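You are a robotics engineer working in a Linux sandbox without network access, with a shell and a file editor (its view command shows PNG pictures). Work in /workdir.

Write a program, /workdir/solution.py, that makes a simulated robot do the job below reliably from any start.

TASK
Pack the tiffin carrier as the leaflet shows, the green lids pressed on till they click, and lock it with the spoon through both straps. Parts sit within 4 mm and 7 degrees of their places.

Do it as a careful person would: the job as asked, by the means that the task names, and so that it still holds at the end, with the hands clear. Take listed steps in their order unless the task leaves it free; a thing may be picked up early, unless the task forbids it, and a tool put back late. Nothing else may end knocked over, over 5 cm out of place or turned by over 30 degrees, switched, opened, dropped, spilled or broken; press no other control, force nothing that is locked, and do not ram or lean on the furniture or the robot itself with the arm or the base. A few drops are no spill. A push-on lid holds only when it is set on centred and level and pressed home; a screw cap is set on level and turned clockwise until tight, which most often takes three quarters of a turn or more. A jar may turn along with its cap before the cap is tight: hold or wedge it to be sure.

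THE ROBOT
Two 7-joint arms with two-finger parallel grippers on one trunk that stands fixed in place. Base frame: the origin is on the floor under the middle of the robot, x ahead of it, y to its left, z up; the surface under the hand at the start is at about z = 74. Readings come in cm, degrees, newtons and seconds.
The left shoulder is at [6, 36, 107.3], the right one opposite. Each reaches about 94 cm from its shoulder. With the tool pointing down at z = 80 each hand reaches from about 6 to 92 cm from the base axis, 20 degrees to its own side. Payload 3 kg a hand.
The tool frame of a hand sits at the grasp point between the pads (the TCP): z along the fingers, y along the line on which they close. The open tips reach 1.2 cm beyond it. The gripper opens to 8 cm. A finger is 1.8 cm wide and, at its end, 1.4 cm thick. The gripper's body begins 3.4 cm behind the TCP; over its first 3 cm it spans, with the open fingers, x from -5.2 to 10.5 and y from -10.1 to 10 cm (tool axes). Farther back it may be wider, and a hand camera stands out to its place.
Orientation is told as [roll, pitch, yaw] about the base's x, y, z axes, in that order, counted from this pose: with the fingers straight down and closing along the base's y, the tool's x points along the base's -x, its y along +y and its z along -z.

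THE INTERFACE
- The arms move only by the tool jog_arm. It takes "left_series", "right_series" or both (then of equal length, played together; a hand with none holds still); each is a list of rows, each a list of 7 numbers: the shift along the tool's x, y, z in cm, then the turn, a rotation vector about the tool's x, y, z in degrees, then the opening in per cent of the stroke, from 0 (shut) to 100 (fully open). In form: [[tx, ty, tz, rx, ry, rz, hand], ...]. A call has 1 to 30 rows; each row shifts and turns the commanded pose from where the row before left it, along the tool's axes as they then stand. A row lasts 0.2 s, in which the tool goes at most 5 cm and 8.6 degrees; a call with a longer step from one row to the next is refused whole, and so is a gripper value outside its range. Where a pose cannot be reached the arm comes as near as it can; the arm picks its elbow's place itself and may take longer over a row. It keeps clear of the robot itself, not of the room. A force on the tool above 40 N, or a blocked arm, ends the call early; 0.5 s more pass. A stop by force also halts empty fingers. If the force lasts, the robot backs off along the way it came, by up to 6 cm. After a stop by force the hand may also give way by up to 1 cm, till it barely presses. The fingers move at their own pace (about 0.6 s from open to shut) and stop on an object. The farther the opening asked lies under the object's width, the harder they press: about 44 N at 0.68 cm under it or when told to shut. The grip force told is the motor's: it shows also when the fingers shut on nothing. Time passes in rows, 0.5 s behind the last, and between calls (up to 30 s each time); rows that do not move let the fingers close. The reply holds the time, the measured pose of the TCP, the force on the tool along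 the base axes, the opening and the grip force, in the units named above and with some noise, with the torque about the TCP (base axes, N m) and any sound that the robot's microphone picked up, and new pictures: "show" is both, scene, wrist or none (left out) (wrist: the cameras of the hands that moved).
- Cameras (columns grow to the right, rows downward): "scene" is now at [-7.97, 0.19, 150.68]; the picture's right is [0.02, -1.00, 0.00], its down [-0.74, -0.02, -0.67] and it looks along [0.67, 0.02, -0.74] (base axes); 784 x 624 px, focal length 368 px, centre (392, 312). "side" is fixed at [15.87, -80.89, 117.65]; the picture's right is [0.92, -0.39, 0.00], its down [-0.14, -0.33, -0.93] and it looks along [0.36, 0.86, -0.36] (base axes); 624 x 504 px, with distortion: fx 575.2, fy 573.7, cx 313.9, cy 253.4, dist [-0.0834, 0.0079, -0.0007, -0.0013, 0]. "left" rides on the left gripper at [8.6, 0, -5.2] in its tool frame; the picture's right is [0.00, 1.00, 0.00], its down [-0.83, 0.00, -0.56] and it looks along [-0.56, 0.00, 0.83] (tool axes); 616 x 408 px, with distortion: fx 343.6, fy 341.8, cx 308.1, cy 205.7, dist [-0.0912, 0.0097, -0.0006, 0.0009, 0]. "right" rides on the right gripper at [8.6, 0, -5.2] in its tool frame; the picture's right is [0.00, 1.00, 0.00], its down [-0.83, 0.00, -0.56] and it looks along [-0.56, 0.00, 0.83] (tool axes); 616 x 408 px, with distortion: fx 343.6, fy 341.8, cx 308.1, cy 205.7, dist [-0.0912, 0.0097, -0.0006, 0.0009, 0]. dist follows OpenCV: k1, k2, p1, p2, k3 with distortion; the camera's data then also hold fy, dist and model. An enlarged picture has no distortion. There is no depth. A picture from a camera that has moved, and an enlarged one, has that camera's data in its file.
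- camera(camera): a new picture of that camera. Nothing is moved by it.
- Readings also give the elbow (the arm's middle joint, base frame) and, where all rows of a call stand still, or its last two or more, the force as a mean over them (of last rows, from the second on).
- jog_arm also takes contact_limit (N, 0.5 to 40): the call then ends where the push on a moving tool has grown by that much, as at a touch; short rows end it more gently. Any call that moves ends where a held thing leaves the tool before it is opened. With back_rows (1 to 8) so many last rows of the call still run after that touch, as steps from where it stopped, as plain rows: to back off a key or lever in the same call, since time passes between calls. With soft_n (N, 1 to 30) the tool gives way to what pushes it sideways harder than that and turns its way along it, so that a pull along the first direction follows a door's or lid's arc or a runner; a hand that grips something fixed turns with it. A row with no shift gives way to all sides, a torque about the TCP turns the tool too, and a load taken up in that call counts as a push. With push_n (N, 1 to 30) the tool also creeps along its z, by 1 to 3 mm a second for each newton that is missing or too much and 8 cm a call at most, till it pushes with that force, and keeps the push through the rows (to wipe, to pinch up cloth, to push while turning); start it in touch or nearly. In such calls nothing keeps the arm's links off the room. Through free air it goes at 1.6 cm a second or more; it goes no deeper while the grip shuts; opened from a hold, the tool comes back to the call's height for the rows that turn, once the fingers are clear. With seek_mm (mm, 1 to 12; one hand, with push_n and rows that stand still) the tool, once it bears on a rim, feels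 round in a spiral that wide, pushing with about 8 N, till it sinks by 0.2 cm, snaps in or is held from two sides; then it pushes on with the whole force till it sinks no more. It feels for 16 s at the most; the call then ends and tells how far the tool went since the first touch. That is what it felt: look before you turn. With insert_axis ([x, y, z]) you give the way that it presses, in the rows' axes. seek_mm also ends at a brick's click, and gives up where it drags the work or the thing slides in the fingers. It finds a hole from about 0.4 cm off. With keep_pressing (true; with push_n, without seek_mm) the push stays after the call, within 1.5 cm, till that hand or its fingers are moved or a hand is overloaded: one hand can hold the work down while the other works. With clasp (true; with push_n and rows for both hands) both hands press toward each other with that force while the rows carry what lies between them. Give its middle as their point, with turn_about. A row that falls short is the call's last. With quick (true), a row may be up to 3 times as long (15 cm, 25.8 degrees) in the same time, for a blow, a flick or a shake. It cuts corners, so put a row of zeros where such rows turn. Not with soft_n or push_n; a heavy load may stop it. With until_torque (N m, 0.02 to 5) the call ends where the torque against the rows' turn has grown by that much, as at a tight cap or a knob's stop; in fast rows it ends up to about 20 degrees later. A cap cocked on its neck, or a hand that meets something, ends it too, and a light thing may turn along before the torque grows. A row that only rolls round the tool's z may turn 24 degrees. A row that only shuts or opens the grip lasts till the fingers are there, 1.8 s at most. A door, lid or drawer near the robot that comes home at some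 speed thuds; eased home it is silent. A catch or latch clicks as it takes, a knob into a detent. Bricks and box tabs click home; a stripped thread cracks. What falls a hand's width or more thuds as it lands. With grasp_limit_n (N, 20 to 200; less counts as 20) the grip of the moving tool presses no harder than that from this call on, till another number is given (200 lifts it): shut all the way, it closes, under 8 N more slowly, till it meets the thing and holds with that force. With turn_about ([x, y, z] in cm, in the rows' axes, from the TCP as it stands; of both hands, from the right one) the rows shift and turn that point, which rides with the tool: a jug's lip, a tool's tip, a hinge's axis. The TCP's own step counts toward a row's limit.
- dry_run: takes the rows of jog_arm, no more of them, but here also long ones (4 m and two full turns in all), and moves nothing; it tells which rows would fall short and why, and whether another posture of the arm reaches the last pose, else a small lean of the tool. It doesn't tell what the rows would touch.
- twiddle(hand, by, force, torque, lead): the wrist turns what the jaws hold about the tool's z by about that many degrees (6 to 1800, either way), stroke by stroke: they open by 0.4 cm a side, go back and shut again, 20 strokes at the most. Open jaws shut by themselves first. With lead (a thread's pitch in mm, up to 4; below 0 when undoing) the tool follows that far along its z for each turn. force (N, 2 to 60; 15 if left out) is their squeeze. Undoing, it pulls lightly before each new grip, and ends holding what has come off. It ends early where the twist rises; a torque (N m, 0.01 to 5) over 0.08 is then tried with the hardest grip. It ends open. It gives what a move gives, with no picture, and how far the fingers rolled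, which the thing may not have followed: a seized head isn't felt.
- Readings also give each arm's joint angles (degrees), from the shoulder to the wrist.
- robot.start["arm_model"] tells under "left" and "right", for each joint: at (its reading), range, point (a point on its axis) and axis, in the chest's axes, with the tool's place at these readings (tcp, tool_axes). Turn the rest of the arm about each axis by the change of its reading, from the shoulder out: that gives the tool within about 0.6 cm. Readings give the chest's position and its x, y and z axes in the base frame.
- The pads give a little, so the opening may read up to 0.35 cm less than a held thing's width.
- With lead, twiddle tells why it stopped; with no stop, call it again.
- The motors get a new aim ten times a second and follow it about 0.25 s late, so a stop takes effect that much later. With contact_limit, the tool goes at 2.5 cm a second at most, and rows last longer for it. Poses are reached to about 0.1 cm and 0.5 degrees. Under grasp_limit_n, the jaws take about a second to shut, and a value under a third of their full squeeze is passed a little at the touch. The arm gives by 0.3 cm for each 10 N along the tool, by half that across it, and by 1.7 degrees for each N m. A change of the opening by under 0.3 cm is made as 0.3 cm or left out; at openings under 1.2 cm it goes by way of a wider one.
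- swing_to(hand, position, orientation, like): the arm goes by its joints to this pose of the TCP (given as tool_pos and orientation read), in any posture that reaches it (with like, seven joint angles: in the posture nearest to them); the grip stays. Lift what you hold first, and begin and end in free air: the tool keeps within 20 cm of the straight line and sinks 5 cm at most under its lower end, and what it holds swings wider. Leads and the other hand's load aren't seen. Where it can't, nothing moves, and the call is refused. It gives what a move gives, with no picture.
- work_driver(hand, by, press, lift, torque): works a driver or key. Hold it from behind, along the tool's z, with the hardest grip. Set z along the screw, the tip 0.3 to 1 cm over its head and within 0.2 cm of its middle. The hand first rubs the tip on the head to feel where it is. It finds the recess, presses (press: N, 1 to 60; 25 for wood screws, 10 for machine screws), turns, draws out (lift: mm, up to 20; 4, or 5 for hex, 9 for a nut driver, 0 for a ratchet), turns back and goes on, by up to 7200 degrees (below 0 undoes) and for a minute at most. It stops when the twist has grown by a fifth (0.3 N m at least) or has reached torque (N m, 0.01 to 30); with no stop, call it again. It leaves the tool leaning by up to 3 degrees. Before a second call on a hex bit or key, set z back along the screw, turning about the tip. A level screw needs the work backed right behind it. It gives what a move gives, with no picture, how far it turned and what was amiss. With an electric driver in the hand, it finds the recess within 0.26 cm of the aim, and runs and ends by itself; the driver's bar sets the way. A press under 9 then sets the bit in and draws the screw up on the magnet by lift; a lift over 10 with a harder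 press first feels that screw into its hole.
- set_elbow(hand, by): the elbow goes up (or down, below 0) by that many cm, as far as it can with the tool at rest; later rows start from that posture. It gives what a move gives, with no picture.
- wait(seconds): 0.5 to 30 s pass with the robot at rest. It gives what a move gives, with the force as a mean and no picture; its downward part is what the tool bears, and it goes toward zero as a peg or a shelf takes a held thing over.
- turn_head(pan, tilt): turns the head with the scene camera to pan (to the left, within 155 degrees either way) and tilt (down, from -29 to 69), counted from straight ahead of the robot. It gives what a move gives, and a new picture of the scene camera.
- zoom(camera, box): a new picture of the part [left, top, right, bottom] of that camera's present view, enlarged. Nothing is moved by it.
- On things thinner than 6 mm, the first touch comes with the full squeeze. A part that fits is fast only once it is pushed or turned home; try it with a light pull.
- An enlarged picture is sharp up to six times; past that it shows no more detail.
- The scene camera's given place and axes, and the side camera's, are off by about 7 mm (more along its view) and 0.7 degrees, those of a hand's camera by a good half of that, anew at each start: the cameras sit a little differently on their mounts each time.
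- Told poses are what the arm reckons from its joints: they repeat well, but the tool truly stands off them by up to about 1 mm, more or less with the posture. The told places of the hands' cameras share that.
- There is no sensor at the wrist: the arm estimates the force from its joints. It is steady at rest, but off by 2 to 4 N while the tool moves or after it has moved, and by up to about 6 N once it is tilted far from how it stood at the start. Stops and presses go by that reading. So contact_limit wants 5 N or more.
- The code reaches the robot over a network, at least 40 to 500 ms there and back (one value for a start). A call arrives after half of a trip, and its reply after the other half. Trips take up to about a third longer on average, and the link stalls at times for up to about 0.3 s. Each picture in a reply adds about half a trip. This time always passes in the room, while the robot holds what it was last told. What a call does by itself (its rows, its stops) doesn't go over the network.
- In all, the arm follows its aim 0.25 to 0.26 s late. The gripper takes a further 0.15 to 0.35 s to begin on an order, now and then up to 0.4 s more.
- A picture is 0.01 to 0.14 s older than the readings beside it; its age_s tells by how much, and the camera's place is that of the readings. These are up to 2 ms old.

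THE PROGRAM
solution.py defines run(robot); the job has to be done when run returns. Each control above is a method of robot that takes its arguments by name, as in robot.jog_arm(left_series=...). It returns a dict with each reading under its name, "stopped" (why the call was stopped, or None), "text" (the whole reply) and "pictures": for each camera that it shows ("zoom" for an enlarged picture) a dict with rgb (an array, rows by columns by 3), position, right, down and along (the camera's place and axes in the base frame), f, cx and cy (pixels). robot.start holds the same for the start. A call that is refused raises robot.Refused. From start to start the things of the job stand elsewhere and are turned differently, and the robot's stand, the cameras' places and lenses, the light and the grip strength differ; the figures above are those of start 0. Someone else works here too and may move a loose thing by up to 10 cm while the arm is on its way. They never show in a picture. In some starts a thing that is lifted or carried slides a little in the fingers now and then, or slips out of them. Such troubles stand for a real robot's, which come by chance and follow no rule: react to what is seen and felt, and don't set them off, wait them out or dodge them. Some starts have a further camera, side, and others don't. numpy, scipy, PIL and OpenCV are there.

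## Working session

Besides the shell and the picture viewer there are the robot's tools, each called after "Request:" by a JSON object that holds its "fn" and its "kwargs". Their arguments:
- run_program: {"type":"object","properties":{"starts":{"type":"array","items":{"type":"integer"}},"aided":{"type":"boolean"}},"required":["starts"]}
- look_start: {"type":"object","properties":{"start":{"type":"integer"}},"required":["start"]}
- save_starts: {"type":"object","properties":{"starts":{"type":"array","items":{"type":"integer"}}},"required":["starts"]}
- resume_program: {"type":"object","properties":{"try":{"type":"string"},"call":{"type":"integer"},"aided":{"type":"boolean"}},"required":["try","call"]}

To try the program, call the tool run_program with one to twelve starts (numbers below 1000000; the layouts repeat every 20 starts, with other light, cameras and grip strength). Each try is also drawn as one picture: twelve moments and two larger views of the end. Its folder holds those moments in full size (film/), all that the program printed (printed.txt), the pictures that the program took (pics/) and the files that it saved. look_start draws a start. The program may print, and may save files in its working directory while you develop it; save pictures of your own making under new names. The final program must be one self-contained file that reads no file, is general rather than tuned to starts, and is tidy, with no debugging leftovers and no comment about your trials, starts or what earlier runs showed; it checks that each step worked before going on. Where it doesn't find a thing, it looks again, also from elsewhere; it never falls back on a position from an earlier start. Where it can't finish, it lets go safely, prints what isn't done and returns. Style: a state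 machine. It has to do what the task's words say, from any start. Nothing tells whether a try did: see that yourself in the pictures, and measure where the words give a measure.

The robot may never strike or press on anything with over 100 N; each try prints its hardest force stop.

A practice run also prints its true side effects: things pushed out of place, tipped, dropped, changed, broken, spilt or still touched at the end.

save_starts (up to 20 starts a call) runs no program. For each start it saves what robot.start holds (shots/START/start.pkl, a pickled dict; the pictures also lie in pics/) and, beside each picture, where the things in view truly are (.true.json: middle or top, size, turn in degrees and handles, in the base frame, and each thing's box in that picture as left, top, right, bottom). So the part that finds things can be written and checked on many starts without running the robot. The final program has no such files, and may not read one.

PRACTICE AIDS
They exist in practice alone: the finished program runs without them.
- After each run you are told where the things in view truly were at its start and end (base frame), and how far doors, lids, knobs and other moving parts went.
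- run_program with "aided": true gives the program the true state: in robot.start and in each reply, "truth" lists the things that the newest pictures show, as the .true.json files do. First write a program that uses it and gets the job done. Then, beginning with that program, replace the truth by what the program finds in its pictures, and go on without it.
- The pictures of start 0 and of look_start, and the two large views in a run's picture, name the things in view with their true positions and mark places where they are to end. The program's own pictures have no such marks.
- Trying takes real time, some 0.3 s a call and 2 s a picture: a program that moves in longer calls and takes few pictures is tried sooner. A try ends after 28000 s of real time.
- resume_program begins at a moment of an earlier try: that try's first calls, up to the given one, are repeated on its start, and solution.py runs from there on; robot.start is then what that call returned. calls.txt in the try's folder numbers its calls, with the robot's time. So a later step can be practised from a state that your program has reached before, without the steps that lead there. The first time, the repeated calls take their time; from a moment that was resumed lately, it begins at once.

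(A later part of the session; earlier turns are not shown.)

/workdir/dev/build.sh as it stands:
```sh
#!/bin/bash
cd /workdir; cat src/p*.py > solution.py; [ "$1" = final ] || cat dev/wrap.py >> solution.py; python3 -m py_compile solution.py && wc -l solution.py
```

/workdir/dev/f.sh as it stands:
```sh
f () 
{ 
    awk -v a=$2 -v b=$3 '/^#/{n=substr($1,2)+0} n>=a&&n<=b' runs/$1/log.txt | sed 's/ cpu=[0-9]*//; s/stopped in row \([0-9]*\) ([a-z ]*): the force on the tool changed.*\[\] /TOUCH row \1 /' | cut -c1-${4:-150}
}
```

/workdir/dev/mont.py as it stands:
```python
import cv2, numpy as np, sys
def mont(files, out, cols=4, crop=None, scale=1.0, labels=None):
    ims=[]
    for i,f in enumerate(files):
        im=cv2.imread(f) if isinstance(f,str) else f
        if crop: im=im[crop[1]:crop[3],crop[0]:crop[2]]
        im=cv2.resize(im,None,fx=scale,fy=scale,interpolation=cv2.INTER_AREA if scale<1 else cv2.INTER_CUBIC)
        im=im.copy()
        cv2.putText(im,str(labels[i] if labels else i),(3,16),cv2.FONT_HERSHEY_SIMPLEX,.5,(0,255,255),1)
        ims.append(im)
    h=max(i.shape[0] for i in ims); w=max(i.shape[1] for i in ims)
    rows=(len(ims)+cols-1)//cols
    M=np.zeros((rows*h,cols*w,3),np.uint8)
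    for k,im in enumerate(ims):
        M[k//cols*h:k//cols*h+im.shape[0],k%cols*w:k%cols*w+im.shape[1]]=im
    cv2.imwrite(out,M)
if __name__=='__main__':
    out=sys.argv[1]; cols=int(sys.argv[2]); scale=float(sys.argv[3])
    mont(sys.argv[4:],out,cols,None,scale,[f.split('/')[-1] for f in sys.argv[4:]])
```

```bash
cd /workdir; cat dev/wrap.py; cat dev/grid.py dev/pp.py; ls runs/040_start149/pics | tail -80 | grep png | tr '\n' ' '; tail -5 runs/040_start149/calls.txt
```

```text
# ======== dev wrapper ========
import pickle, time, traceback, os, sys
cv2.setNumThreads(1)
_N={'tin tray':'tin tray','lunch tray':'lunch tray','tiffin leaflet':'leaflet','tiffin carrier frame':'carrier','rice tin':'rice tin','small inner plate':'inner plate','empty tiffin tin':'empty tin','tiffin lid':'tiffin lid','tiffin handle':'handle','long locking spoon':'spoon','chutney pot':'chutney pot','small white idli':'idli','green pot lid':'green lid'}
_log=open('log.txt','w',buffering=1); _J={}; _calls=[0,0]; _dump=open('fits.pkl','wb')
def L(*a): print(*a,file=_log)
def r2(x,n=2): return str(np.round(np.asarray(x,float),n).tolist()).replace(' ','')
def _truth(thing):
    best=None
    for t in _J['job'].link.state.get('truth') or []:
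        if _N.get(t['name'])==thing.name:
            c=apply(thing.pose,(7.55,0,0) if thing.name=='spoon' else (0,0,0))
            d=np.r_[c[:2]-t['centre'][:2],thing.pose[2,3]-t['foot_top_z'][0]]
            if best is None or np.linalg.norm(d)<np.linalg.norm(best[0]): best=d,t
    if best is None: return ''
    p=thing.shape.period
    return 'err%s'%r2(best[0])+(' yaw%.1f'%(wrap(2*(yaw_of(thing.pose)-best[1]['yaw']))/2) if p else '')+(' TILT%s'%best[1]['tilt'] if best[1]['tilt'] else '')
def _pack(t): return (t.name,t.pose.copy(),[_pack(p) for p in t.shape.parts] if isinstance(t.shape,Stack) else None)
_call=Link.call
def call(self,control,**a):
    try: r=_call(self,control,**a)
    except Exception as e: L('     REFUSED',control,str(e)[:200]); raise
    _calls[0]+=1
    for p in r.get('pictures',{}).values(): _calls[1]+=1; p['file']='p%d%s'%(_calls[1],a.get('camera','s')[0].upper() if control=='zoom' else a.get('camera','s')[0])
    extra=[l[-90:] for l in r['text'].split('\n') if l.startswith('heard') or 'out of reach' in l]
    if r.get('stopped') or extra:
        s='left' if 'left_series' in a else 'right'
        L('     #%d'%_calls[0],control,(r.get('stopped') or '')[:90],extra,'F',r.get(s+'_wrist_force'),r.get(s+'_tool_pos'))
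    j=_J.get('job')
    if j and j.plan and j.todo and j.arm.load and r.get('truth'):
        h=j.arm.pose; c=apply(j.held.pose,j.held.shape.middle)
        ts=[t for t in r['truth'] if _N.get(t['name'])==j.step.name]
        if ts:
            t=min(ts,key=lambda t:np.linalg.norm(np.array(t['centre'])-c)); now=np.r_[apply(inverse(h),t['centre']),t['tilt'],wrap(2*(t['yaw']-yaw_of(h@DOWN)))/2]
            ref=_J.get('inhand')
            if ref is not None and (np.abs(now-ref)>(.2,.2,.2,6.5 if j.step.name=='chutney pot' else 2.5,5)).any(): L('     #%d SLIDE'%_calls[0],j.step.name,_J['state'],r2(now-ref,1),'w',j.arm.width,'z %.0f'%h[2,3]); ref=None
            if ref is None: _J['inhand']=now
    else: _J['inhand']=None
    return r
Link.call=call
_vi=View.__init__
def vi(self,picture,mount,hiders=()):
    _vi(self,picture,mount,hiders); self.file=picture.get('file')
View.__init__=vi
def _rec(tag,views,thing,others,start,score):
    pickle.dump(dict(tag=tag,state=_J.get('state'),views=[(v.file,v.mount.copy(),[_pack(h) for h in v.hiders]) for v in views],thing=_pack(thing),others=[_pack(o) for o in others],start=start,score=score,truth=_J['job'].link.state.get('truth')),_dump); _dump.flush()
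_refine=refine; _last={}
def refine(view,thing,others,*a,**k):
    m=_refine(view,thing,others,*a,**k); _last.setdefault('m',[]).append(m); return m
_locate=World.locate
def locate(self,view,thing,hiders=()):
    old=thing.pose.copy(); _last['m']=[]; ok=_locate(self,view,thing,hiders); m=next((m for m in _last['m'] if m.thing.pose is thing.pose),None) or max(_last['m'],key=lambda m:m.likeness)
    d=inverse(old)@m.thing.pose
    L('   loc',view.file,thing.name,'L%.2f q%.2f n%d'%(m.likeness,m.quality,m.count),'d',r2(d[:3,3]),round(yaw_of(d),1),_truth(m.thing),'' if ok else 'NOT FOUND')
    _rec('loc',[view],m.thing,m.others,old,m.likeness); return ok
World.locate=locate
_find=World.find
def find(self,views,name,count=1):
    n=len(self.things); _last['det']=[]; _last['m']=[]; ok=_find(self,views,name,count)
    L('   find',views[0].file,name,*[r2(t.pose[:2,3],1)+' '+_truth(t) for t in self.things[n:]],r2(sorted([s for s,_ in _last['det']] or [m.likeness for m in _last['m']])[::-1][:4])); _last['m']=[]; return ok
World.find=find
_ffa=World.find_fallen
def find_fallen(self,views,name):
    _last['quiet']=[]; ok=_ffa(self,views,name); q=_last.pop('quiet'); t=self.things[-1]
    if len(views)>1: L('   fallen',[v.file for v in views],name,r2(sorted(q)[::-1][:3]),ok and r2(t.pose[:3,3],1)+' tilt %.0f '%tilt_of(t.pose)+_truth(t))
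    _last['m']=[]; return ok
World.find_fallen=find_fallen
_lo=lookout
def lookout(helper,holder,world,spoon,way,slopes):
    h=_lo(helper,holder,world,spoon,way,slopes)
    L('   lookout',h is not None and r2(apply(inverse(spoon.pose),(h@LENS)[:3,3])-SPOON_TIP,0)); return h
_detect=detect
def detect(*a):
    _last['det']=_detect(*a); return _last['det']
_ff=fit_free
def fit_free(views,thing,others,starts,*a):
    s,p=_ff(views,thing,others,starts,*a)
    if 'quiet' in _last: _last['quiet'].append(s); return s,p
    d=inverse(starts[0])@p
    L('   free',[v.file for v in views],thing.name,'L%.2f'%s,'d',r2(d[:3,3]),r2(turn_of(d),1),_truth(thing.at(p)),*(['tip',r2(apply(inverse(others[0].pose)@p,SPOON_TIP)-(0,0,17.38))] if thing.name=='spoon' else []))
    _rec('free',views,thing.at(p.copy()),others,starts[0].copy(),s); return s,p
_feel=Arm.feel
def feel(self,goal,*a):
    m=_feel(self,goal,*a); L('   feel %.2f'%m,'miss %.2f'%self.miss(goal),'F',self.reading('wrist_force')); return m
Arm.feel=feel
_grip=Arm.grip
def grip(self,o):
    _grip(self,o); L('   grip',o,self.width,self.reading('gripper_force'),'F',self.reading('wrist_force'))
Arm.grip=grip
_travel=Arm.travel
def travel(self,goal):
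    _travel(self,goal)
    if self.miss(goal)>.4 or abs(self.reading('joint angles')[2])>55: L('   travel miss %.2f'%self.miss(goal),r2(goal[:3,3],0),r2(self.reading('joint angles'),0))
Arm.travel=travel
_swing=Arm.swing
def swing(self,goal):
    t=self.link.state['time']; ok=_swing(self,goal); a=self.solve(goal)
    if not ok or np.abs(a-self.reading('joint angles')).max()>12: L('   swing',ok,r2(goal[:3,3],0),a is not None and r2(a,0),r2(self.reading('joint angles'),0),'dt %.0f'%(self.link.state['time']-t))
    return ok
Arm.swing=swing
_bp=best_plan; _rp=rescue_plan
def rescue_plan(*a): print('rescue',end='; '); return best_plan(*a,f=_rp)
def best_plan(*a,f=_bp):
    p=f(*a)
    if p: L('   plan',p.arm.side,'cost %.1f'%p.cost,'' if p.direct else 'RESCUE','lean %.0f'%turn_of(p.hold@DOWN)[1],r2(p.thing.pose[:3,3],1),'yaw',round(yaw_of(p.thing.pose@p.twist)),'place',r2(p.place[:3,3]),round(yaw_of(p.place)))
    return p
best_plan.__doc__=None
def _state(name):
    f=getattr(Job,name)
    def g(self):
        _J['job']=self; _J['state']=name
        L('#%d t=%.0f cpu=%.0f'%(_calls[0],self.link.state['time'],time.process_time()),name.upper(),self.todo[0].name if self.todo else '')
        if name in('search','slide','set_aside','give_up') and self.visits[getattr(self,name)]<3: print(name,self.todo[0].name if self.todo else '','#%d'%_calls[0],end='; ')
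        if name=='choose' and not self.visits[self.approach] and (SKIP and len(STEPS)-len(self.todo)>=SKIP): return None
        return f(self)
    setattr(Job,name,g)
SKIP=0
for _n in 'survey calibrate search choose approach grasp lift set_aside carry align lower aim_spoon thread slide unjam release inspect press recover back_off finish give_up'.split():
    if hasattr(Job,_n): _state(_n)
_run=run
def run(robot):
    try: _run(robot)
    except Exception: print(traceback.format_exc()[-900:]); L(traceback.format_exc())
    j=_J['job']; print('t=%.0f cpu=%.0f calls=%d'%(j.link.state['time'],time.process_time(),_calls[0])); _log.close(); _dump.close()
# usage: grid.py width cols run:pic ... -> /tmp/show.png
import sys,cv2,numpy as np,glob
w,cols=int(sys.argv[1]),int(sys.argv[2]); ims=[]
for a in sys.argv[3:]:
    r,p=a.split(':')[:2]; f=glob.glob(f'/workdir/runs/{r}/pics/{p}_*.png')[0]; im=cv2.imread(f)
    if a.count(':')>1:
        x,y,h=map(int,a.split(':')[2].split(',')); im=im[max(0,y-h):y+h,max(0,x-h*3//2):x+h*3//2]
    im=cv2.resize(im,(w,w*2//3),interpolation=cv2.INTER_CUBIC); cv2.putText(im,p,(5,20),0,0.7,(0,255,255),2); ims.append(im)
while len(ims)%cols: ims.append(ims[0]*0)
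cv2.imwrite('/tmp/show.png',np.vstack([np.hstack(ims[i:i+cols]) for i in range(0,len(ims),cols)]))
# usage: pp.py width cols run:pNN ... (program picture numbers as in log.txt) -> /tmp/show.png
import sys,glob,os,subprocess
args=[]
for a in sys.argv[3:]:
    r,p,*rest=a.split(':')
    fs=[f for f in sorted(glob.glob(f'/workdir/runs/{r}/pics/*.png'),key=lambda f:int(os.path.basename(f).split('_')[0])) if not os.path.basename(f).startswith('000_')]
    args.append(':'.join([r,os.path.basename(fs[int(p)-1]).split('_')[0],*rest]))
subprocess.run(['python3','/workdir/dev/grid.py',*sys.argv[1:3],*args],check=True)
583_right.png 586_right.png 589_right.png 601_right.png 605_zoom.png 607_zoom.png 613_zoom.png 616_zoom.png 618_right.png 621_right.png 623_right.png 625_right.png 627_right.png 632_zoom.png 634_zoom.png 639_zoom.png 641_zoom.png 647_zoom.png 649_right.png 654_zoom.png 656_zoom.png 663_zoom.png 665_right.png 670_zoom.png 672_zoom.png 677_zoom.png 679_zoom.png 684_zoom.png 686_right.png 697_right.png 700_right.png 710_right.png 715_zoom.png 717_zoom.png 721_zoom.png 723_zoom.png 726_zoom.png 730_zoom.png 738_right.png 740_right.png 681 1274.7 s swing_to
682 1274.9 s camera
683 1278.0 s swing_to
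684 1278.3 s camera
685 1282.9 s swing_to
```

View /workdir/runs/040_start149/film.png

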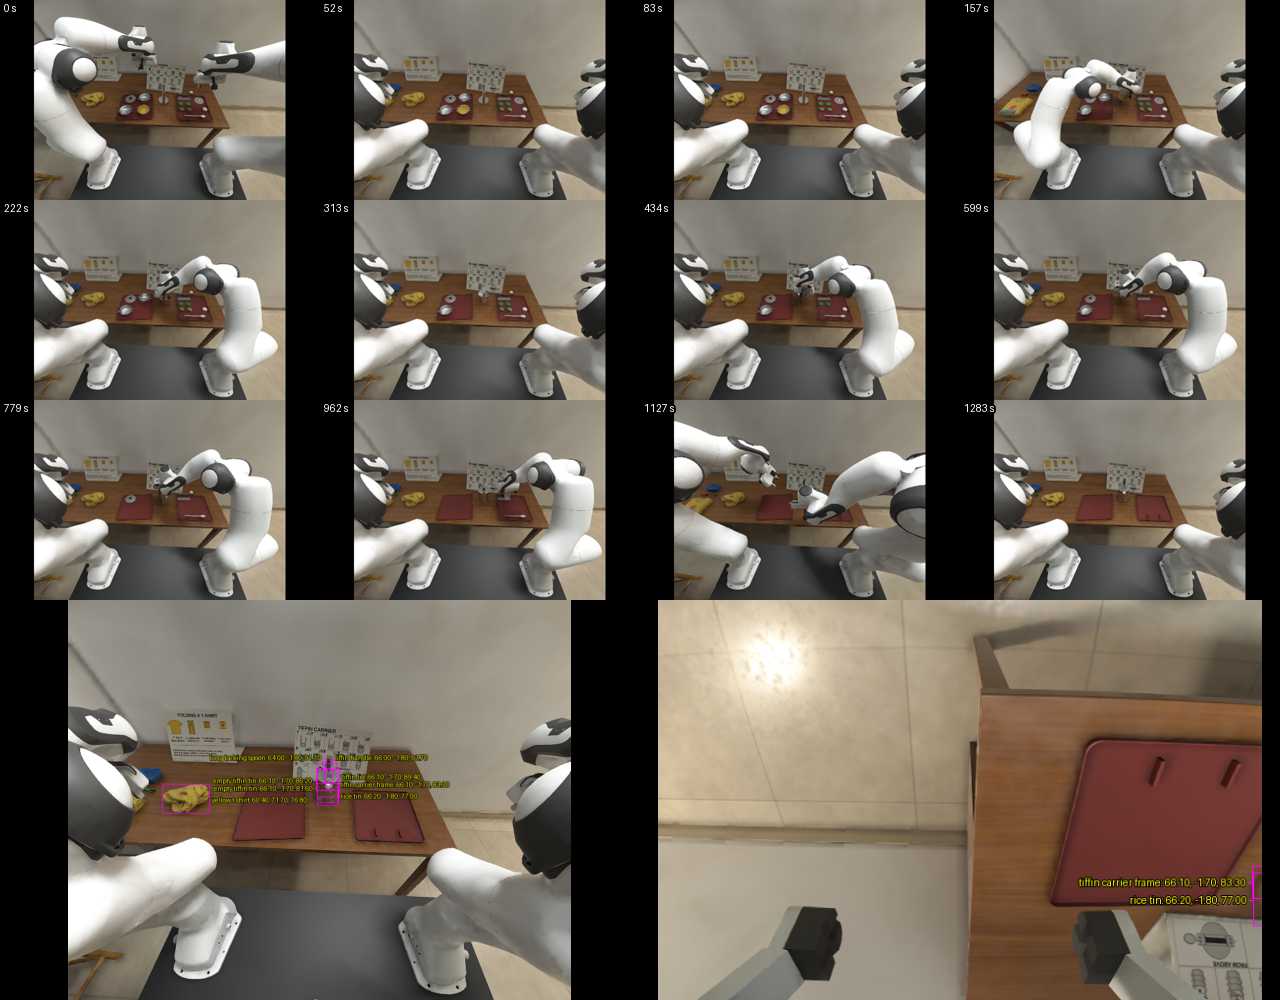

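```bash
cd /workdir; R=040_start149; python3 dev/grid.py 520 3 $R:605 $R:607 $R:613 $R:616 $R:618 $R:621 $R:632 $R:634 $R:639 $R:641 $R:647 $R:649; cp /tmp/show.png /tmp/a.png; python3 dev/grid.py 520 3 $R:654 $R:656 $R:663 $R:670 $R:672 $R:677 $R:679 $R:684 $R:715 $R:717 $R:726 $R:730
```

```text
(no output)
```

View /tmp/a.png

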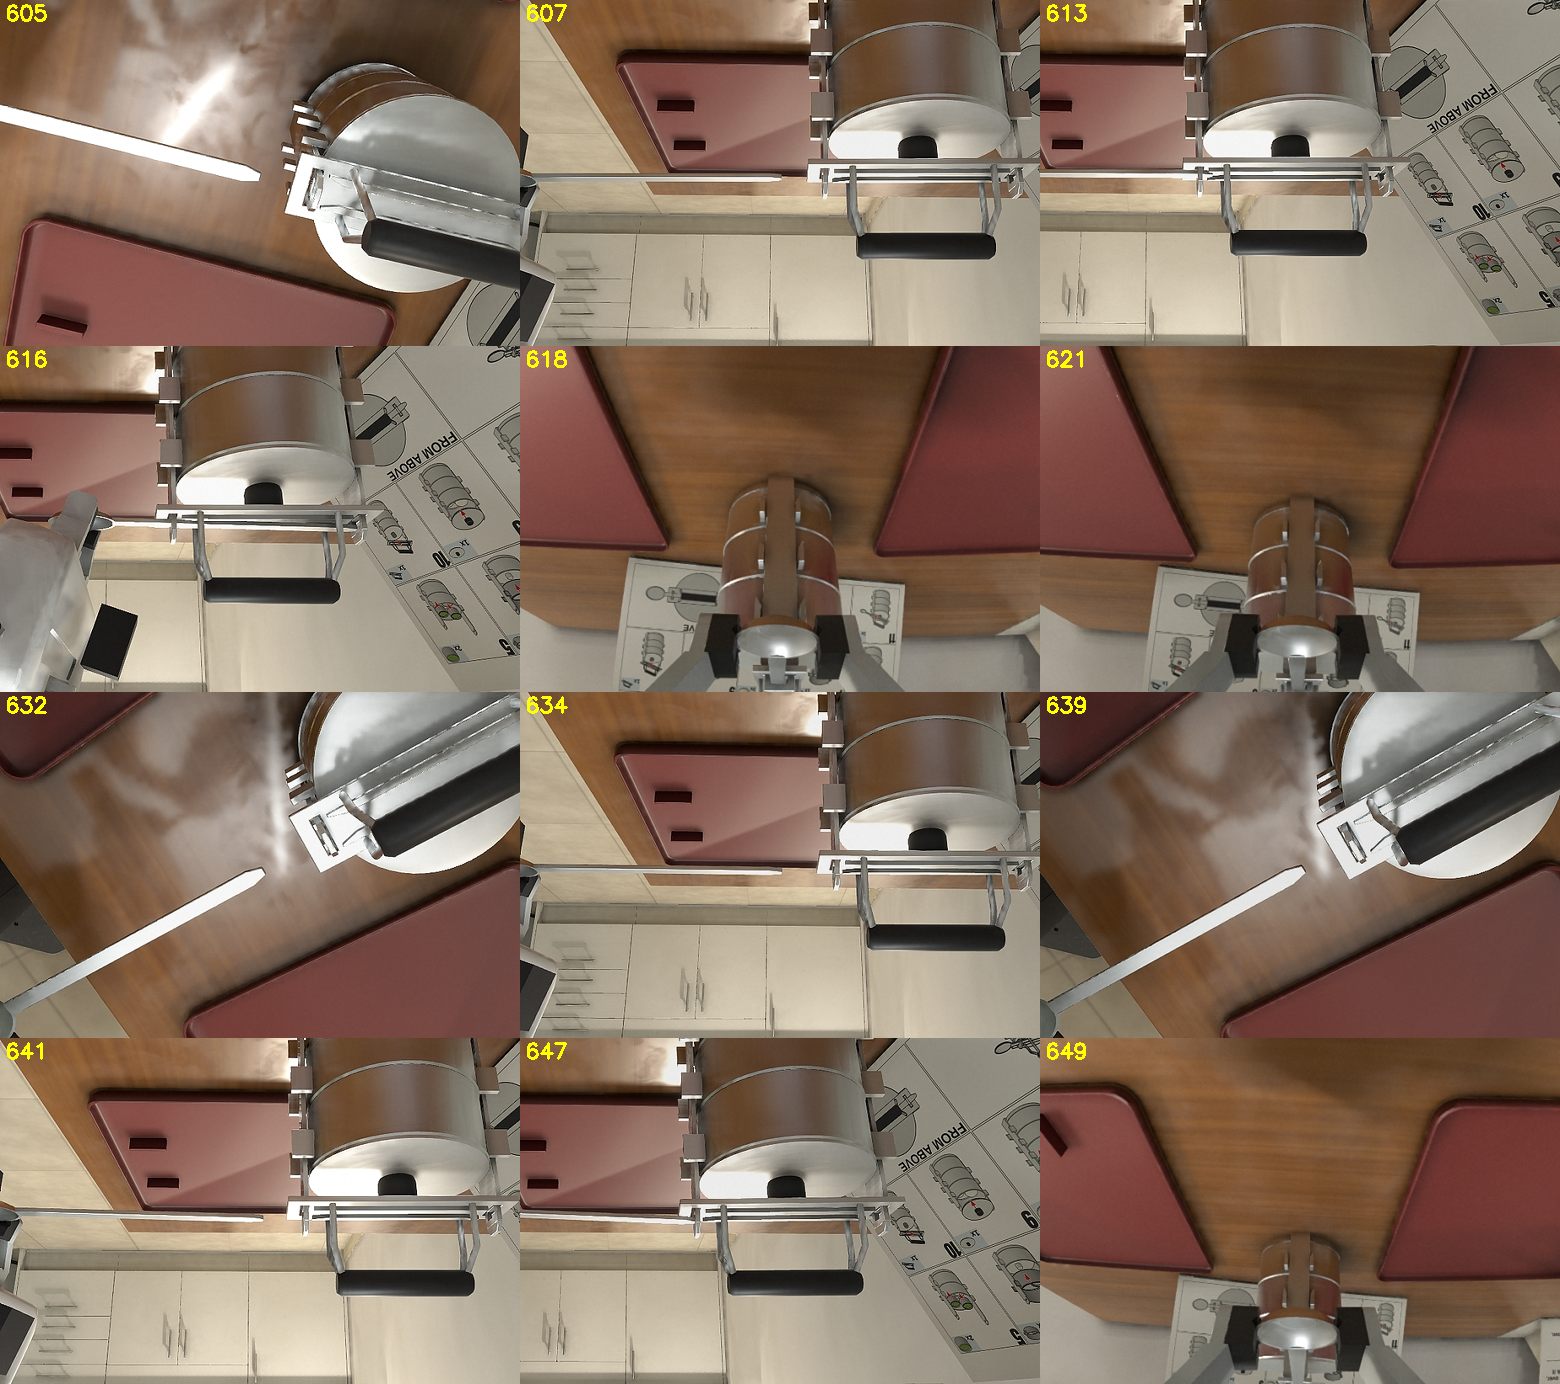

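View /tmp/show.png

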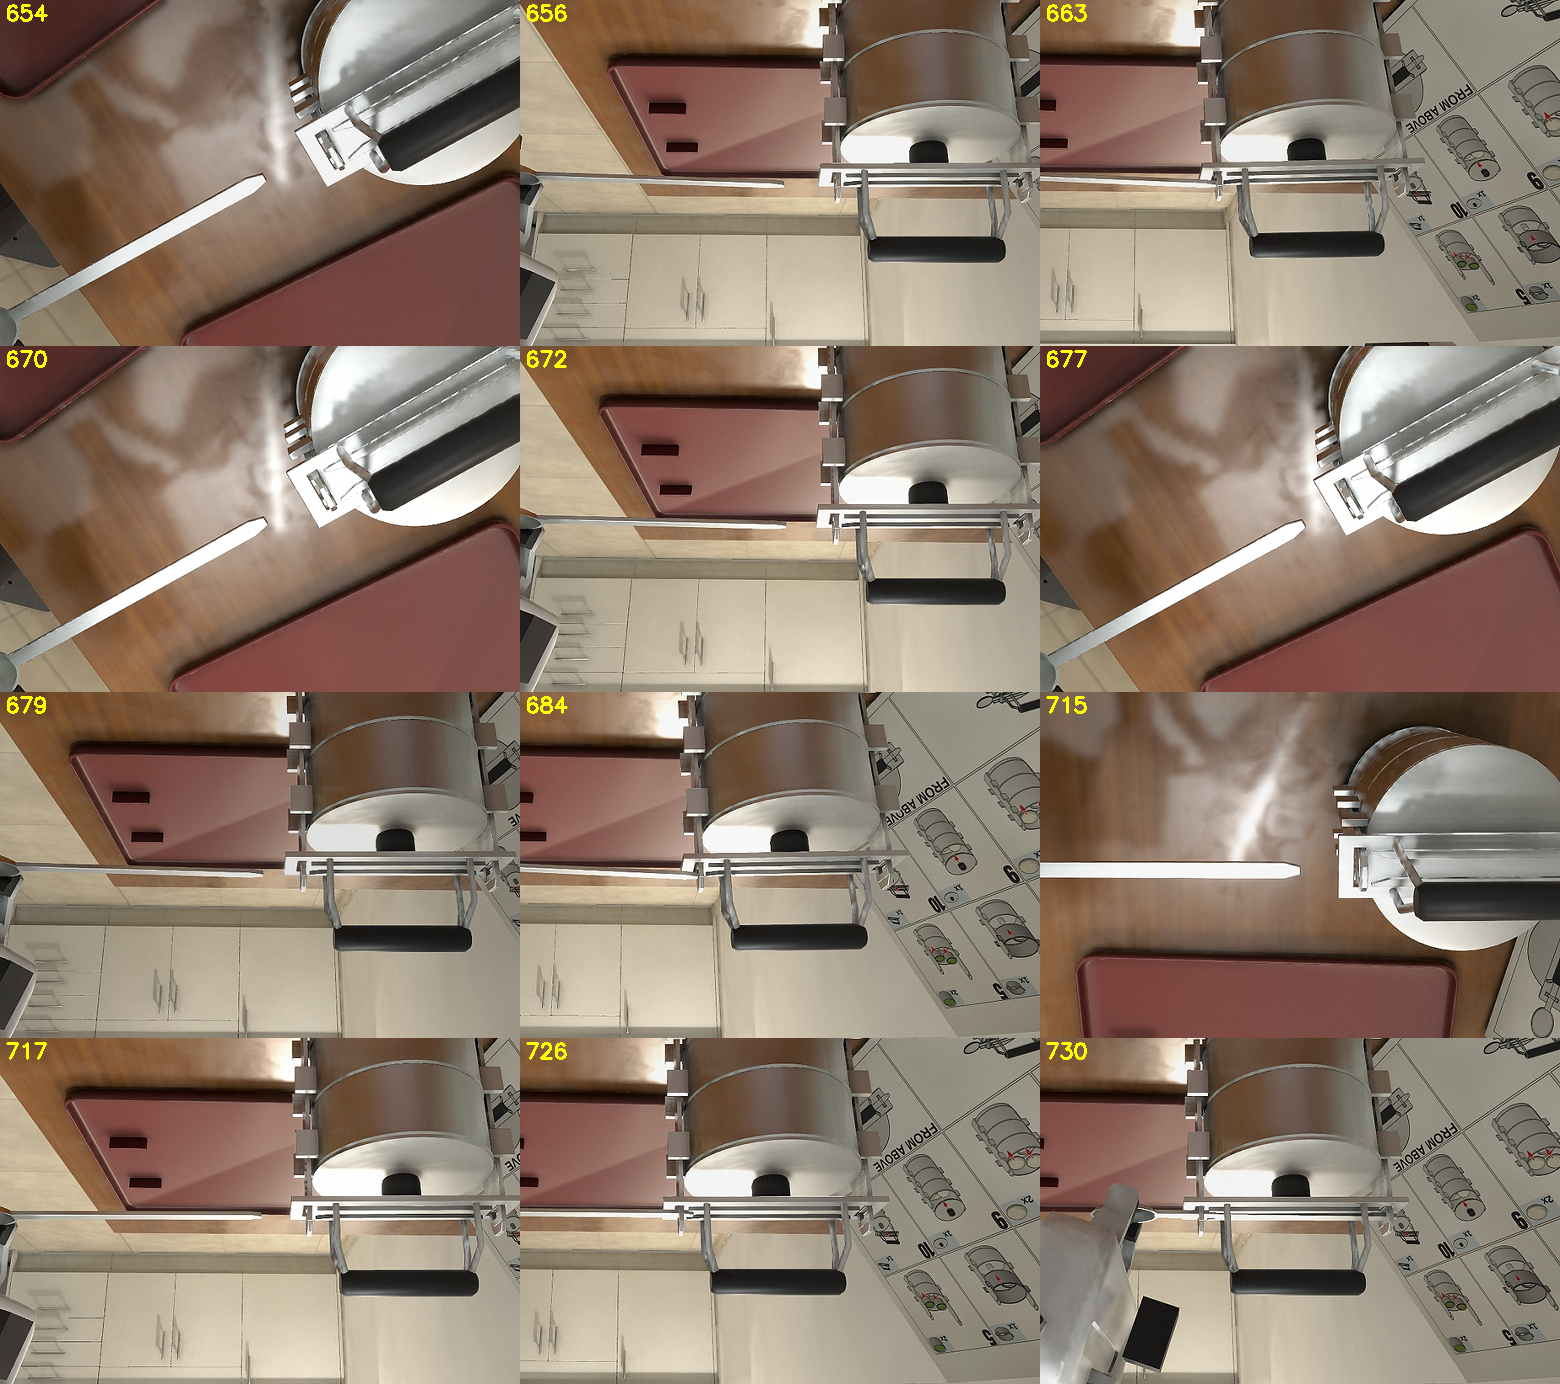

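```bash
cd /workdir; cp solution.py dev/final_040.py; dev/build.sh
```

```text
2194 solution.py
```

Request:
{"fn": "run_program", "kwargs": {"starts": [149,148,146], "aided": true}}

```text
start 149: the program ran to its end; ended at 1057 s after 568 calls; force stops 0; side effects: none; picture: runs/041_start149/film.png
truly, at the start (base frame, cm): tiffin carrier frame middle [63.1, -1.7, 83.3], turned 2.0 degrees; rice tin middle [46.4, 16.6, 77.0], turned -85.0 degrees; small inner plate middle [64.0, -39.5, 75.2], turned -90.0 degrees; empty tiffin tin middle [44.9, 33.0, 77.0], turned -85.0 degrees; empty tiffin tin middle [61.9, 18.0, 77.0], turned -85.0 degrees; tiffin lid middle [62.8, 33.6, 75.6], turned 22.0 degrees; tiffin handle middle [65.8, -23.9, 77.3], turned -90.0 degrees; long locking spoon middle [43.3, -30.8, 75.7], turned -90.0 degrees; chutney pot middle [50.3, -19.7, 75.7], turned -90.0 degrees; small white idli middle [76.0, -33.1, 75.1], turned -121.0 degrees; chutney pot middle [50.3, -27.2, 75.7], turned -90.0 degrees; small white idli middle [51.8, -42.2, 75.5], turned -90.0 degrees; green pot lid middle [58.1, -19.7, 74.9], turned -90.0 degrees; green pot lid middle [58.1, -27.2, 74.9], turned -90.0 degrees; lunch tray middle [54.8, -30.7, 74.9], turned -90.0 degrees; tin tray middle [53.4, 25.5, 74.7], turned -85.0 degrees
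truly, at the end (base frame, cm): tiffin carrier frame middle [63.1, -1.7, 83.3], turned 2.0 degrees; rice tin middle [63.1, -1.8, 77.0], turned 2.0 degrees; small inner plate middle [63.0, -1.8, 78.0], turned 32.0 degrees; empty tiffin tin middle [63.1, -1.7, 86.2], turned 2.0 degrees; empty tiffin tin middle [63.1, -1.7, 81.6], turned -178.0 degrees; tiffin lid middle [63.1, -1.7, 89.4], turned 39.0 degrees; tiffin handle middle [63.0, -1.7, 93.7], turned -178.0 degrees; long locking spoon middle [61.0, -1.9, 91.1], turned -178.0 degrees; chutney pot middle [65.6, -1.7, 80.9], turned -14.0 degrees; small white idli middle [60.5, -1.7, 85.3], turned -75.0 degrees; chutney pot middle [60.6, -1.8, 80.9], turned -60.0 degrees; small white idli middle [65.6, -1.6, 85.3], turned 1.0 degrees; green pot lid middle [60.7, -1.8, 82.3], turned 165.0 degrees; green pot lid middle [65.6, -1.7, 82.3], turned -73.0 degrees; yellow t-shirt middle [60.4, 71.7, 76.8], its own corners (two of the hem, then the upper outer ends) [[58.1, 66.6, 74.1], [52.6, 76.8, 74.2], [52.2, 76.1, 74.2], [65.1, 69.3, 74.1]], the middle of its top edge [66.2, 76.5, 74.5], 19% lying open
The carrier is packed and locked.
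t=1057 cpu=88 calls=568

start 148: the program ran to its end; ended at 1080 s after 623 calls; force stops 0; side effects: none; picture: runs/041_start148/film.png
truly, at the start (base frame, cm): tiffin carrier frame middle [62.3, -6.0, 83.3], turned 21.0 degrees; rice tin middle [52.2, 14.0, 77.0], turned -92.0 degrees; small inner plate middle [69.0, -44.5, 75.2], turned -90.0 degrees; empty tiffin tin middle [52.9, 30.4, 77.0], turned -92.0 degrees; empty tiffin tin middle [67.7, 13.3, 77.0], turned -92.0 degrees; tiffin lid middle [68.9, 28.1, 75.6], turned 6.0 degrees; tiffin handle middle [70.8, -28.9, 77.3], turned -90.0 degrees; long locking spoon middle [48.3, -35.8, 75.7], turned -90.0 degrees; chutney pot middle [55.3, -24.7, 75.7], turned -90.0 degrees; small white idli middle [56.8, -39.7, 75.5], turned -90.0 degrees; chutney pot middle [80.7, -40.8, 75.3], turned 10.0 degrees; small white idli middle [56.8, -47.2, 75.5], turned -90.0 degrees; green pot lid middle [63.1, -24.7, 74.9], turned -90.0 degrees; green pot lid middle [63.1, -32.2, 74.9], turned -90.0 degrees; lunch tray middle [59.8, -35.7, 74.9], turned -90.0 degrees; tin tray middle [60.3, 21.8, 74.7], turned -92.0 degrees
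truly, at the end (base frame, cm): tiffin carrier frame middle [62.1, -5.9, 83.3], turned 17.0 degrees; rice tin middle [62.2, -5.9, 77.0], turned -163.0 degrees; small inner plate middle [62.2, -5.8, 78.0], turned -133.0 degrees; empty tiffin tin middle [62.1, -5.8, 81.6], turned 17.0 degrees; empty tiffin tin middle [62.1, -5.8, 86.2], turned -163.0 degrees; tiffin lid middle [62.1, -5.8, 89.4], turned 39.0 degrees; tiffin handle middle [62.0, -5.9, 93.7], turned -163.0 degrees; long locking spoon middle [59.9, -6.6, 91.1], turned -164.0 degrees; chutney pot middle [59.7, -6.5, 80.9], turned -178.0 degrees; small white idli middle [64.6, -5.0, 85.3], turned 46.0 degrees; chutney pot middle [64.5, -5.1, 80.9], turned 13.0 degrees; small white idli middle [59.7, -6.6, 85.3], turned -163.0 degrees; green pot lid middle [59.7, -6.5, 82.2], turned -178.0 degrees; green pot lid middle [64.5, -5.1, 82.2], turned -44.0 degrees
The rice tin slipped out of the hand.
search rice tin #59; slide spoon #613; The carrier is packed and locked.
t=1080 cpu=103 calls=623

start 146: the program ran to its end; ended at 1058 s after 607 calls; force stops 0; side effects: none; picture: runs/041_start146/film.png
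truly, at the start (base frame, cm): tiffin carrier frame middle [53.8, -10.6, 83.3], turned 19.0 degrees; rice tin middle [37.4, 10.2, 77.0], turned -93.0 degrees; small inner plate middle [54.0, -44.5, 75.2], turned -90.0 degrees; empty tiffin tin middle [38.3, 26.5, 77.0], turned -93.0 degrees; empty tiffin tin middle [53.0, 9.3, 77.0], turned -93.0 degrees; tiffin lid middle [53.8, 25.7, 75.6], turned -93.0 degrees; tiffin handle middle [55.8, -28.9, 77.3], turned -90.0 degrees; long locking spoon middle [33.3, -35.8, 75.7], turned -90.0 degrees; chutney pot middle [40.3, -24.7, 75.7], turned -90.0 degrees; small white idli middle [41.8, -39.7, 75.5], turned -90.0 degrees; chutney pot middle [40.3, -32.2, 75.7], turned -90.0 degrees; small white idli middle [41.8, -47.2, 75.5], turned -90.0 degrees; green pot lid middle [48.1, -24.7, 74.9], turned -90.0 degrees; green pot lid middle [48.1, -32.2, 74.9], turned -90.0 degrees; lunch tray middle [44.8, -35.7, 74.9], turned -90.0 degrees; tin tray middle [45.6, 17.9, 74.7], turned -93.0 degrees
truly, at the end (base frame, cm): tiffin carrier frame middle [53.8, -10.5, 83.3], turned 20.0 degrees; rice tin middle [53.9, -10.5, 77.0], turned 20.0 degrees; small inner plate middle [54.0, -10.5, 78.0], turned -130.0 degrees; empty tiffin tin middle [53.8, -10.5, 86.2], turned 20.0 degrees; empty tiffin tin middle [53.9, -10.5, 81.6], turned -160.0 degrees; tiffin lid middle [53.8, -10.5, 89.4], turned -73.0 degrees; tiffin handle middle [53.9, -10.4, 93.7], turned -160.0 degrees; long locking spoon middle [51.8, -11.2, 91.1], turned -160.0 degrees; chutney pot middle [51.6, -11.3, 80.9], turned -176.0 degrees; small white idli middle [56.2, -9.6, 85.3], turned 65.0 degrees; chutney pot middle [56.1, -9.8, 80.9], turned 140.0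 degrees; small white idli middle [51.4, -11.4, 85.3], turned 20.0 degrees; green pot lid middle [56.1, -9.8, 82.2], turned 5.0 degrees; green pot lid middle [51.6, -11.3, 82.3], turned 34.0 degrees; yellow t-shirt middle [50.4, 66.7, 76.8], its own corners (two of the hem, then the upper outer ends) [[48.1, 61.6, 74.1], [42.6, 71.8, 74.2], [42.2, 71.1, 74.2], [55.1, 64.3, 74.1]], the middle of its top edge [56.2, 71.5, 74.5], 19% lying open; lunch tray middle [44.8, -35.7, 74.9], turned -90.0 degrees
search spoon #528; rescue; set_aside spoon #547; The carrier is packed and locked.
t=1058 cpu=99 calls=607
```

```bash
cd /workdir; source dev/f.sh; f 041_start149 520 600 170; echo; f 041_start148 560 640 170;  echo; f 041_start146 520 640 170; cat dev/vis.py | head -60
```

```text
#523 t=966 CHOOSE spoon
   plan right cost 1.9  lean -18 [43.3,-38.4,75.3] yaw 89 place [-9.7,0.0,16.78] 0
#523 t=966 APPROACH spoon
   loc p100r spoon L0.89 q0.89 n224 d [-0.03,0.19,0.0] 0.1 err[-0.13,-0.04,0.0] yaw-0.5 
   loc p101r spoon L0.91 q0.91 n394 d [0.01,-0.03,-0.01] -0.0 err[-0.1,-0.03,-0.01] yaw-0.5 
#529 t=978 GRASP spoon
   feel 0.05 miss 0.06 F [0.5, 0.4, 2.8]
   grip 0.0 2.85 34.4 F [1.0, 0.0, 3.1]
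#535 t=988 LIFT spoon
#536 t=991 CARRY spoon
   travel miss 0.08 [37.0,8.0,103.0] [-18.0,-13.0,74.0,133.0,-4.0,41.0,58.0]
   loc p102r carrier L0.56 q0.56 n489 d [-0.33,0.01,0.03] -0.4 err[-0.43,-0.02,0.0] yaw-0.9 
#540 t=999 ALIGN spoon
#543 t=1005 AIM_SPOON spoon
   lookout [-2.0,8.0,26.0]
   lookout [-0.0,33.0,12.0]
   loc p103L carrier L0.65 q0.65 n937 d [0.08,0.02,0.02] 0.2 err[-0.02,0.0,0.02] yaw-0.7 
   free ['p103L', 'p104L'] spoon L0.81 d [-0.03,0.24,0.18] [0.1,0.4,-0.9] err[0.01,0.12,0.31] yaw-0.8 tip [-8.5,-0.13,0.03]
#551 t=1019 THREAD spoon
   feel -0.02 miss 0.03 F [0.4, -0.9, 1.2]
   feel 0.05 miss 0.08 F [0.0, -2.7, 1.7]
   feel 0.05 miss 0.06 F [1.4, 0.2, 5.2]
#558 t=1035 RELEASE spoon
   grip 4.2 4.26 0.1 F [1.7, -1.0, 2.6]
#562 t=1043 INSPECT spoon
   loc p107r carrier L0.52 q0.52 n678 d [-0.1,-0.04,-0.03] -0.3 err[-0.15,0.0,-0.0] yaw-1.1 
   loc p108r carrier L0.55 q0.55 n714 d [0.13,-0.06,0.02] 0.3 err[-0.03,-0.05,0.01] yaw-0.8 
   free ['p107r', 'p108r'] spoon L0.61 d [0.24,-0.03,-0.13] [-0.9,0.0,-0.3] err[0.12,0.06,-0.04] yaw-0.8 tip [7.84,-0.09,-0.14]
#567 t=1051 CHOOSE 
#567 t=1051 FINISH 

#565 t=972 LIFT spoon
#566 t=974 CARRY spoon
     #568 SLIDE spoon carry [0.2,-0.0,0.0,0.0,-0.3] w 2.84 z 103
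   loc p106r carrier L0.57 q0.57 n540 d [-0.29,0.06,0.02] -0.1 err[-0.35,0.1,-0.0] yaw-0.5 
#570 t=982 ALIGN spoon
#572 t=986 AIM_SPOON spoon
   lookout [2.0,8.0,26.0]
   lookout [-0.0,33.0,12.0]
   loc p107L carrier L0.44 q0.44 n1085 d [-0.23,-0.38,0.01] 0.2 err[-0.19,-0.24,0.0] yaw-0.2 
   free ['p107L', 'p108L'] spoon L0.76 d [-0.33,-0.21,-0.07] [-0.7,0.2,1.2] err[-0.09,-0.28,0.11] yaw0.6 TILT1 tip [-8.45,0.5,-0.25]
#579 t=996 AIM_SPOON spoon
   lookout [0.0,8.0,26.0]
   lookout [0.0,33.0,12.0]
   loc p109L carrier L0.47 q0.47 n1019 d [0.13,-0.06,0.0] 0.0 err[-0.13,-0.18,0.01] yaw0.1 
   free ['p109L', 'p110L'] spoon L0.82 d [-0.0,-0.05,-0.02] [-0.4,-0.0,0.0] err[-0.17,-0.27,-0.09] yaw0.1 TILT1 tip [-8.51,0.04,-0.01]
#589 t=1013 THREAD spoon
   feel -0.01 miss 0.11 F [1.3, -0.6, -0.3]
   feel 0.08 miss 0.10 F [1.7, 0.1, -0.7]
   feel -0.04 miss 0.05 F [1.3, -0.8, -0.3]
#596 t=1027 RELEASE spoon
   grip 4.2 4.25 0.2 F [1.1, -0.6, 0.0]
#600 t=1036 INSPECT spoon
   loc p113r carrier L0.57 q0.57 n780 d [0.4,0.18,0.01] -0.7 err[0.22,0.04,0.03] yaw-0.3 
   loc p114r carrier L0.55 q0.55 n710 d [-0.28,0.13,-0.04] -0.4 err[-0.08,0.08,-0.01] yaw-0.7 
   free ['p113r', 'p114r'] spoon L0.69 d [0.3,-0.04,-0.07] [-0.5,0.2,0.6] err[0.21,0.15,-0.06] yaw0.1 tip [7.9,0.13,-0.12]
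#605 t=1042 CHOOSE spoon
   plan left cost 0.6  lean -18 [53.1,-8.6,90.6] yaw 17 place [-9.7,0.0,16.78] 0
#608 t=1052 GRASP spoon
   feel 0.04 miss 0.06 F [-0.9, -1.2, 0.7]
   grip 0.0 2.84 37.5 F [-0.9, -0.9, 0.6]
#613 t=1062 LIFT spoon
#613 t=1062 SLIDE spoon
   feel 0.03 miss 0.05 F [0.1, -0.5, 1.6]
#614 t=1063 RELEASE spoon
   grip 4.2 4.16 0.0 F [0.2, -0.4, 1.5]
#617 t=1069 INSPECT spoon
   loc p115l carrier L0.50 q0.50 n743 d [-0.0,-0.3,0.08] -0.0 err[0.09,-0.2,0.03] yaw-0.4 
   loc p116l carrier L0.42 q0.42 n703 d [0.06,0.06,-0.03] -0.2 err[0.13,-0.13,0.0] yaw-0.6 
   free ['p115l', 'p116l'] spoon L0.58 d [-0.1,0.12,-0.04] [-1.0,0.4,-0.7] err[0.16,-0.12,0.01] yaw-0.2 tip [7.51,-0.1,-0.16]
#622 t=1075 CHOOSE 
#622 t=1075 FINISH 

#524 t=905 GRASP spoon
     #525 jog_arm  ["m can: row 3 (row 3: the arm would meet the robot's body; short by 1.2 cm and 0.0 degrees)"] F [-0.6, 1.0, 1.4] [33.13, -43.44, 81.92]
     #526 jog_arm  ["m can: row 1 (row 1: the arm would meet the robot's body; short by 1.3 cm and 0.0 degrees)"] F [-0.6, 1.0, 1.4] [33.13, -43.46, 81.92]
     #527 jog_arm  ["m can: row 1 (row 1: the arm would meet the robot's body; short by 1.3 cm and 0.0 degrees)"] F [-0.6, 1.0, 1.3] [33.13, -43.45, 81.92]
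#528 t=912 CHOOSE spoon
#528 t=912 SEARCH spoon
   fallen ['p103r', 'p104r'] spoon [0.87,0.87,0.87] [33.2,-43.5,75.5] tilt 0 err[-0.08,-0.1,0.23] yaw-0.0
#535 t=920 CHOOSE spoon
   plan right cost 3.4 RESCUE lean 30 [33.2,-43.5,75.5] yaw 90 place [-9.7,0.0,16.78] 0
#535 t=920 APPROACH spoon
   loc p105r spoon L0.88 q0.88 n230 d [-0.06,-0.04,0.0] 0.0 err[-0.04,-0.16,0.23] yaw-0.0 
   loc p106r spoon L0.85 q0.85 n176 d [-0.0,-0.01,-0.01] 0.1 err[-0.04,-0.16,0.22] yaw0.1 
#541 t=930 GRASP spoon
   feel 0.03 miss 0.05 F [2.0, 1.8, 1.3]
   grip 0.0 2.89 38.9 F [1.8, 1.1, 0.1]
#546 t=938 LIFT spoon
#547 t=941 SET_ASIDE spoon
     #552 jog_arm TOUCH row 6 F [0.2, 3.6, 3.5] [49.28, 7.94, 75.86]
     #553 jog_arm TOUCH row 3 F [0.6, 2.5, 2.6] [49.28, 7.94, 75.86]
   feel 0.40 miss 0.40 F [0.6, 2.5, 2.6]
   grip 4.2 4.17 0.0 F [0.4, 2.6, 2.5]
#555 t=962 CHOOSE spoon
   plan left cost 0.5  lean -9 [49.5,7.9,74.4] yaw 180 place [-9.7,0.0,16.78] 0
#556 t=965 APPROACH spoon
   loc p107l spoon L0.84 q0.84 n202 d [0.17,-0.04,0.0] 0.1 err[-0.09,-0.03,0.5] yaw0.1 TILT2 
   loc p107l carrier L0.56 q0.56 n766 d [-0.01,0.08,0.06] -0.2 err[-0.04,-0.0,0.02] yaw-0.0 
   loc p108l spoon L0.92 q0.92 n344 d [0.1,-0.01,-0.0] -0.2 err[-0.19,0.01,0.5] yaw-0.2 TILT2 
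#562 t=976 GRASP spoon
   feel 0.03 miss 0.05 F [1.1, 0.7, 0.7]
   grip 0.0 2.89 38.6 F [0.7, 0.3, -0.9]
#568 t=985 LIFT spoon
#569 t=988 CARRY spoon
   loc p109l carrier L0.53 q0.53 n587 d [0.01,0.01,0.01] 0.3 err[-0.03,0.01,0.02] yaw0.2 
#572 t=996 ALIGN spoon
#574 t=1001 AIM_SPOON spoon
   lookout [8.0,-2.0,26.0]
   lookout [-0.0,-33.0,12.0]
   loc p110R carrier L0.67 q0.67 n392 d [-0.06,-0.13,-0.03] -0.3 err[-0.05,-0.13,-0.01] yaw-0.0 
   free ['p110R', 'p111R'] spoon L0.88 d [-0.48,-0.13,0.12] [1.2,1.8,0.0] err[-0.21,-0.23,0.74] yaw0.5 TILT2 tip [-8.64,0.06,-0.42]
#581 t=1010 AIM_SPOON spoon
   lookout [8.0,-2.0,26.0]
   lookout [-0.0,-33.0,12.0]
   loc p112R carrier L0.64 q0.64 n384 d [0.14,0.02,0.0] -0.2 err[-0.03,-0.13,-0.01] yaw-0.0 
   free ['p112R', 'p113R'] spoon L0.87 d [-0.02,0.04,-0.03] [0.8,-0.0,-0.1] err[-0.28,-0.14,0.15] yaw-0.0 TILT1 tip [-8.44,-0.14,0.05]
#590 t=1023 THREAD spoon
   feel 0.04 miss 0.05 F [-1.5, -0.1, -0.2]
   feel 0.00 miss 0.07 F [-1.3, -1.0, 0.4]
   feel 0.02 miss 0.05 F [-0.3, -0.2, -0.4]
#597 t=1037 RELEASE spoon
   grip 4.2 4.17 0.1 F [-0.3, -0.2, -0.1]
#601 t=1046 INSPECT spoon
   loc p116l carrier L0.50 q0.50 n716 d [0.25,0.15,0.02] 0.0 err[0.02,0.04,0.01] yaw0.2 
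   loc p117l carrier L0.50 q0.50 n693 d [-0.01,-0.05,0.01] -0.1 err[0.03,-0.01,0.02] yaw0.1 
   free ['p116l', 'p117l'] spoon L0.75 d [0.03,-0.06,-0.03] [-0.4,-0.1,0.3] err[0.08,0.0,0.07] yaw0.4 tip [7.63,0.05,-0.01]
#606 t=1053 CHOOSE 
#606 t=1053 FINISH 
import pickle,glob,time,sys
import numpy as np, cv2
G={}
for f in sorted(glob.glob('/workdir/src/p*.py')): exec(compile(open(f).read(),f,'exec'),G)
globals().update({k:v for k,v in G.items() if not k.startswith('__')})
NAMES={'tin tray':'tin tray','lunch tray':'lunch tray','tiffin leaflet':'leaflet','tiffin carrier frame':'frame','rice tin':'rice tin','small inner plate':'inner plate','empty tiffin tin':'empty tin','tiffin lid':'tiffin lid','tiffin handle':'handle','long locking spoon':'spoon','chutney pot':'chutney pot','small white idli':'idli','green pot lid':'green lid'}
def true_things(TT):
    out=[]
    for t in TT or []:
        if t['name'] not in NAMES: continue
        n=NAMES[t['name']]; z=t['foot_top_z'][0]
        p=upright((*t['centre'][:2],z),t['yaw'])
        if n=='spoon': p=p@shift(7.6,0,0)@turn(z=180)
        th=Thing(n,p); th.tilt=t['tilt']; out.append(th)
    return out
def draw(view,things,scale=1,others=(),crop=None):
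    im=np.uint8(np.clip(view.rgb*200,0,255))[:,:,::-1].copy()
    im=cv2.resize(im,None,fx=scale,fy=scale,interpolation=cv2.INTER_CUBIC); allp=[]
    for t in things:
        m=Match(view,t,[o for o in [*things,*others] if o is not t],3)
        if not m.count: continue
        px=view.project(m.points)[0]; w=m.pull(np.zeros(m.count),1.2)[1]; allp.append(px)
        for p,k in zip(px,w):
            cv2.circle(im,tuple(np.int32(((p+.5)*scale-.5)*16)),14 if scale<2 else 20,(255,80,0) if k>.5 else (0,0,255),-1,cv2.LINE_AA,4)
        cv2.putText(im,'%.2f'%m.quality,tuple(np.int32(px.mean(0)*scale)),0,.5,(0,255,255),1)
    if crop and allp:
        p=np.vstack(allp)*scale; a=np.maximum(p.min(0)-crop,0).astype(int); b=(p.max(0)+crop).astype(int); im=im[a[1]:b[1],a[0]:b[0]]
    return im
sys.path.insert(0,'/workdir/dev')
from mont import mont
def shots(run): return pickle.load(open(run+'/shots.pkl','rb'))
RUNS=sorted(f[:-10] for f in glob.glob('/workdir/runs/01[23]_*/shots.pkl'))
import json,re,os
from PIL import Image
def picfile(run,name):
    fs=[f for f in sorted(glob.glob(run+'/pics/*.png'),key=lambda f:int(os.path.basename(f).split('_')[0])) if not os.path.basename(f).startswith('000_')]
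    return fs[int(re.search(r'\d+',name).group())-1]
def load_pic(f):
    p=json.load(open(f[:-4]+'.json')); p['rgb']=np.array(Image.open(f).convert('RGB')); return p
def unpack(t):
    n,p,parts=t
    sh=Stack([unpack(q) for q in parts]) if parts else {'finger':FINGER,'palm':PALM}.get(n)
    return Thing(n,p.copy(),sh)
def fits(run):
    out=[];f=open(run+'/fits.pkl','rb')
    while True:
        try: out.append(pickle.load(f))
        except Exception: return out
def views_of(run,rec): return [View(load_pic(picfile(run,n)),m,[unpack(h) for h in hs]) for n,m,hs in rec['views']]
```

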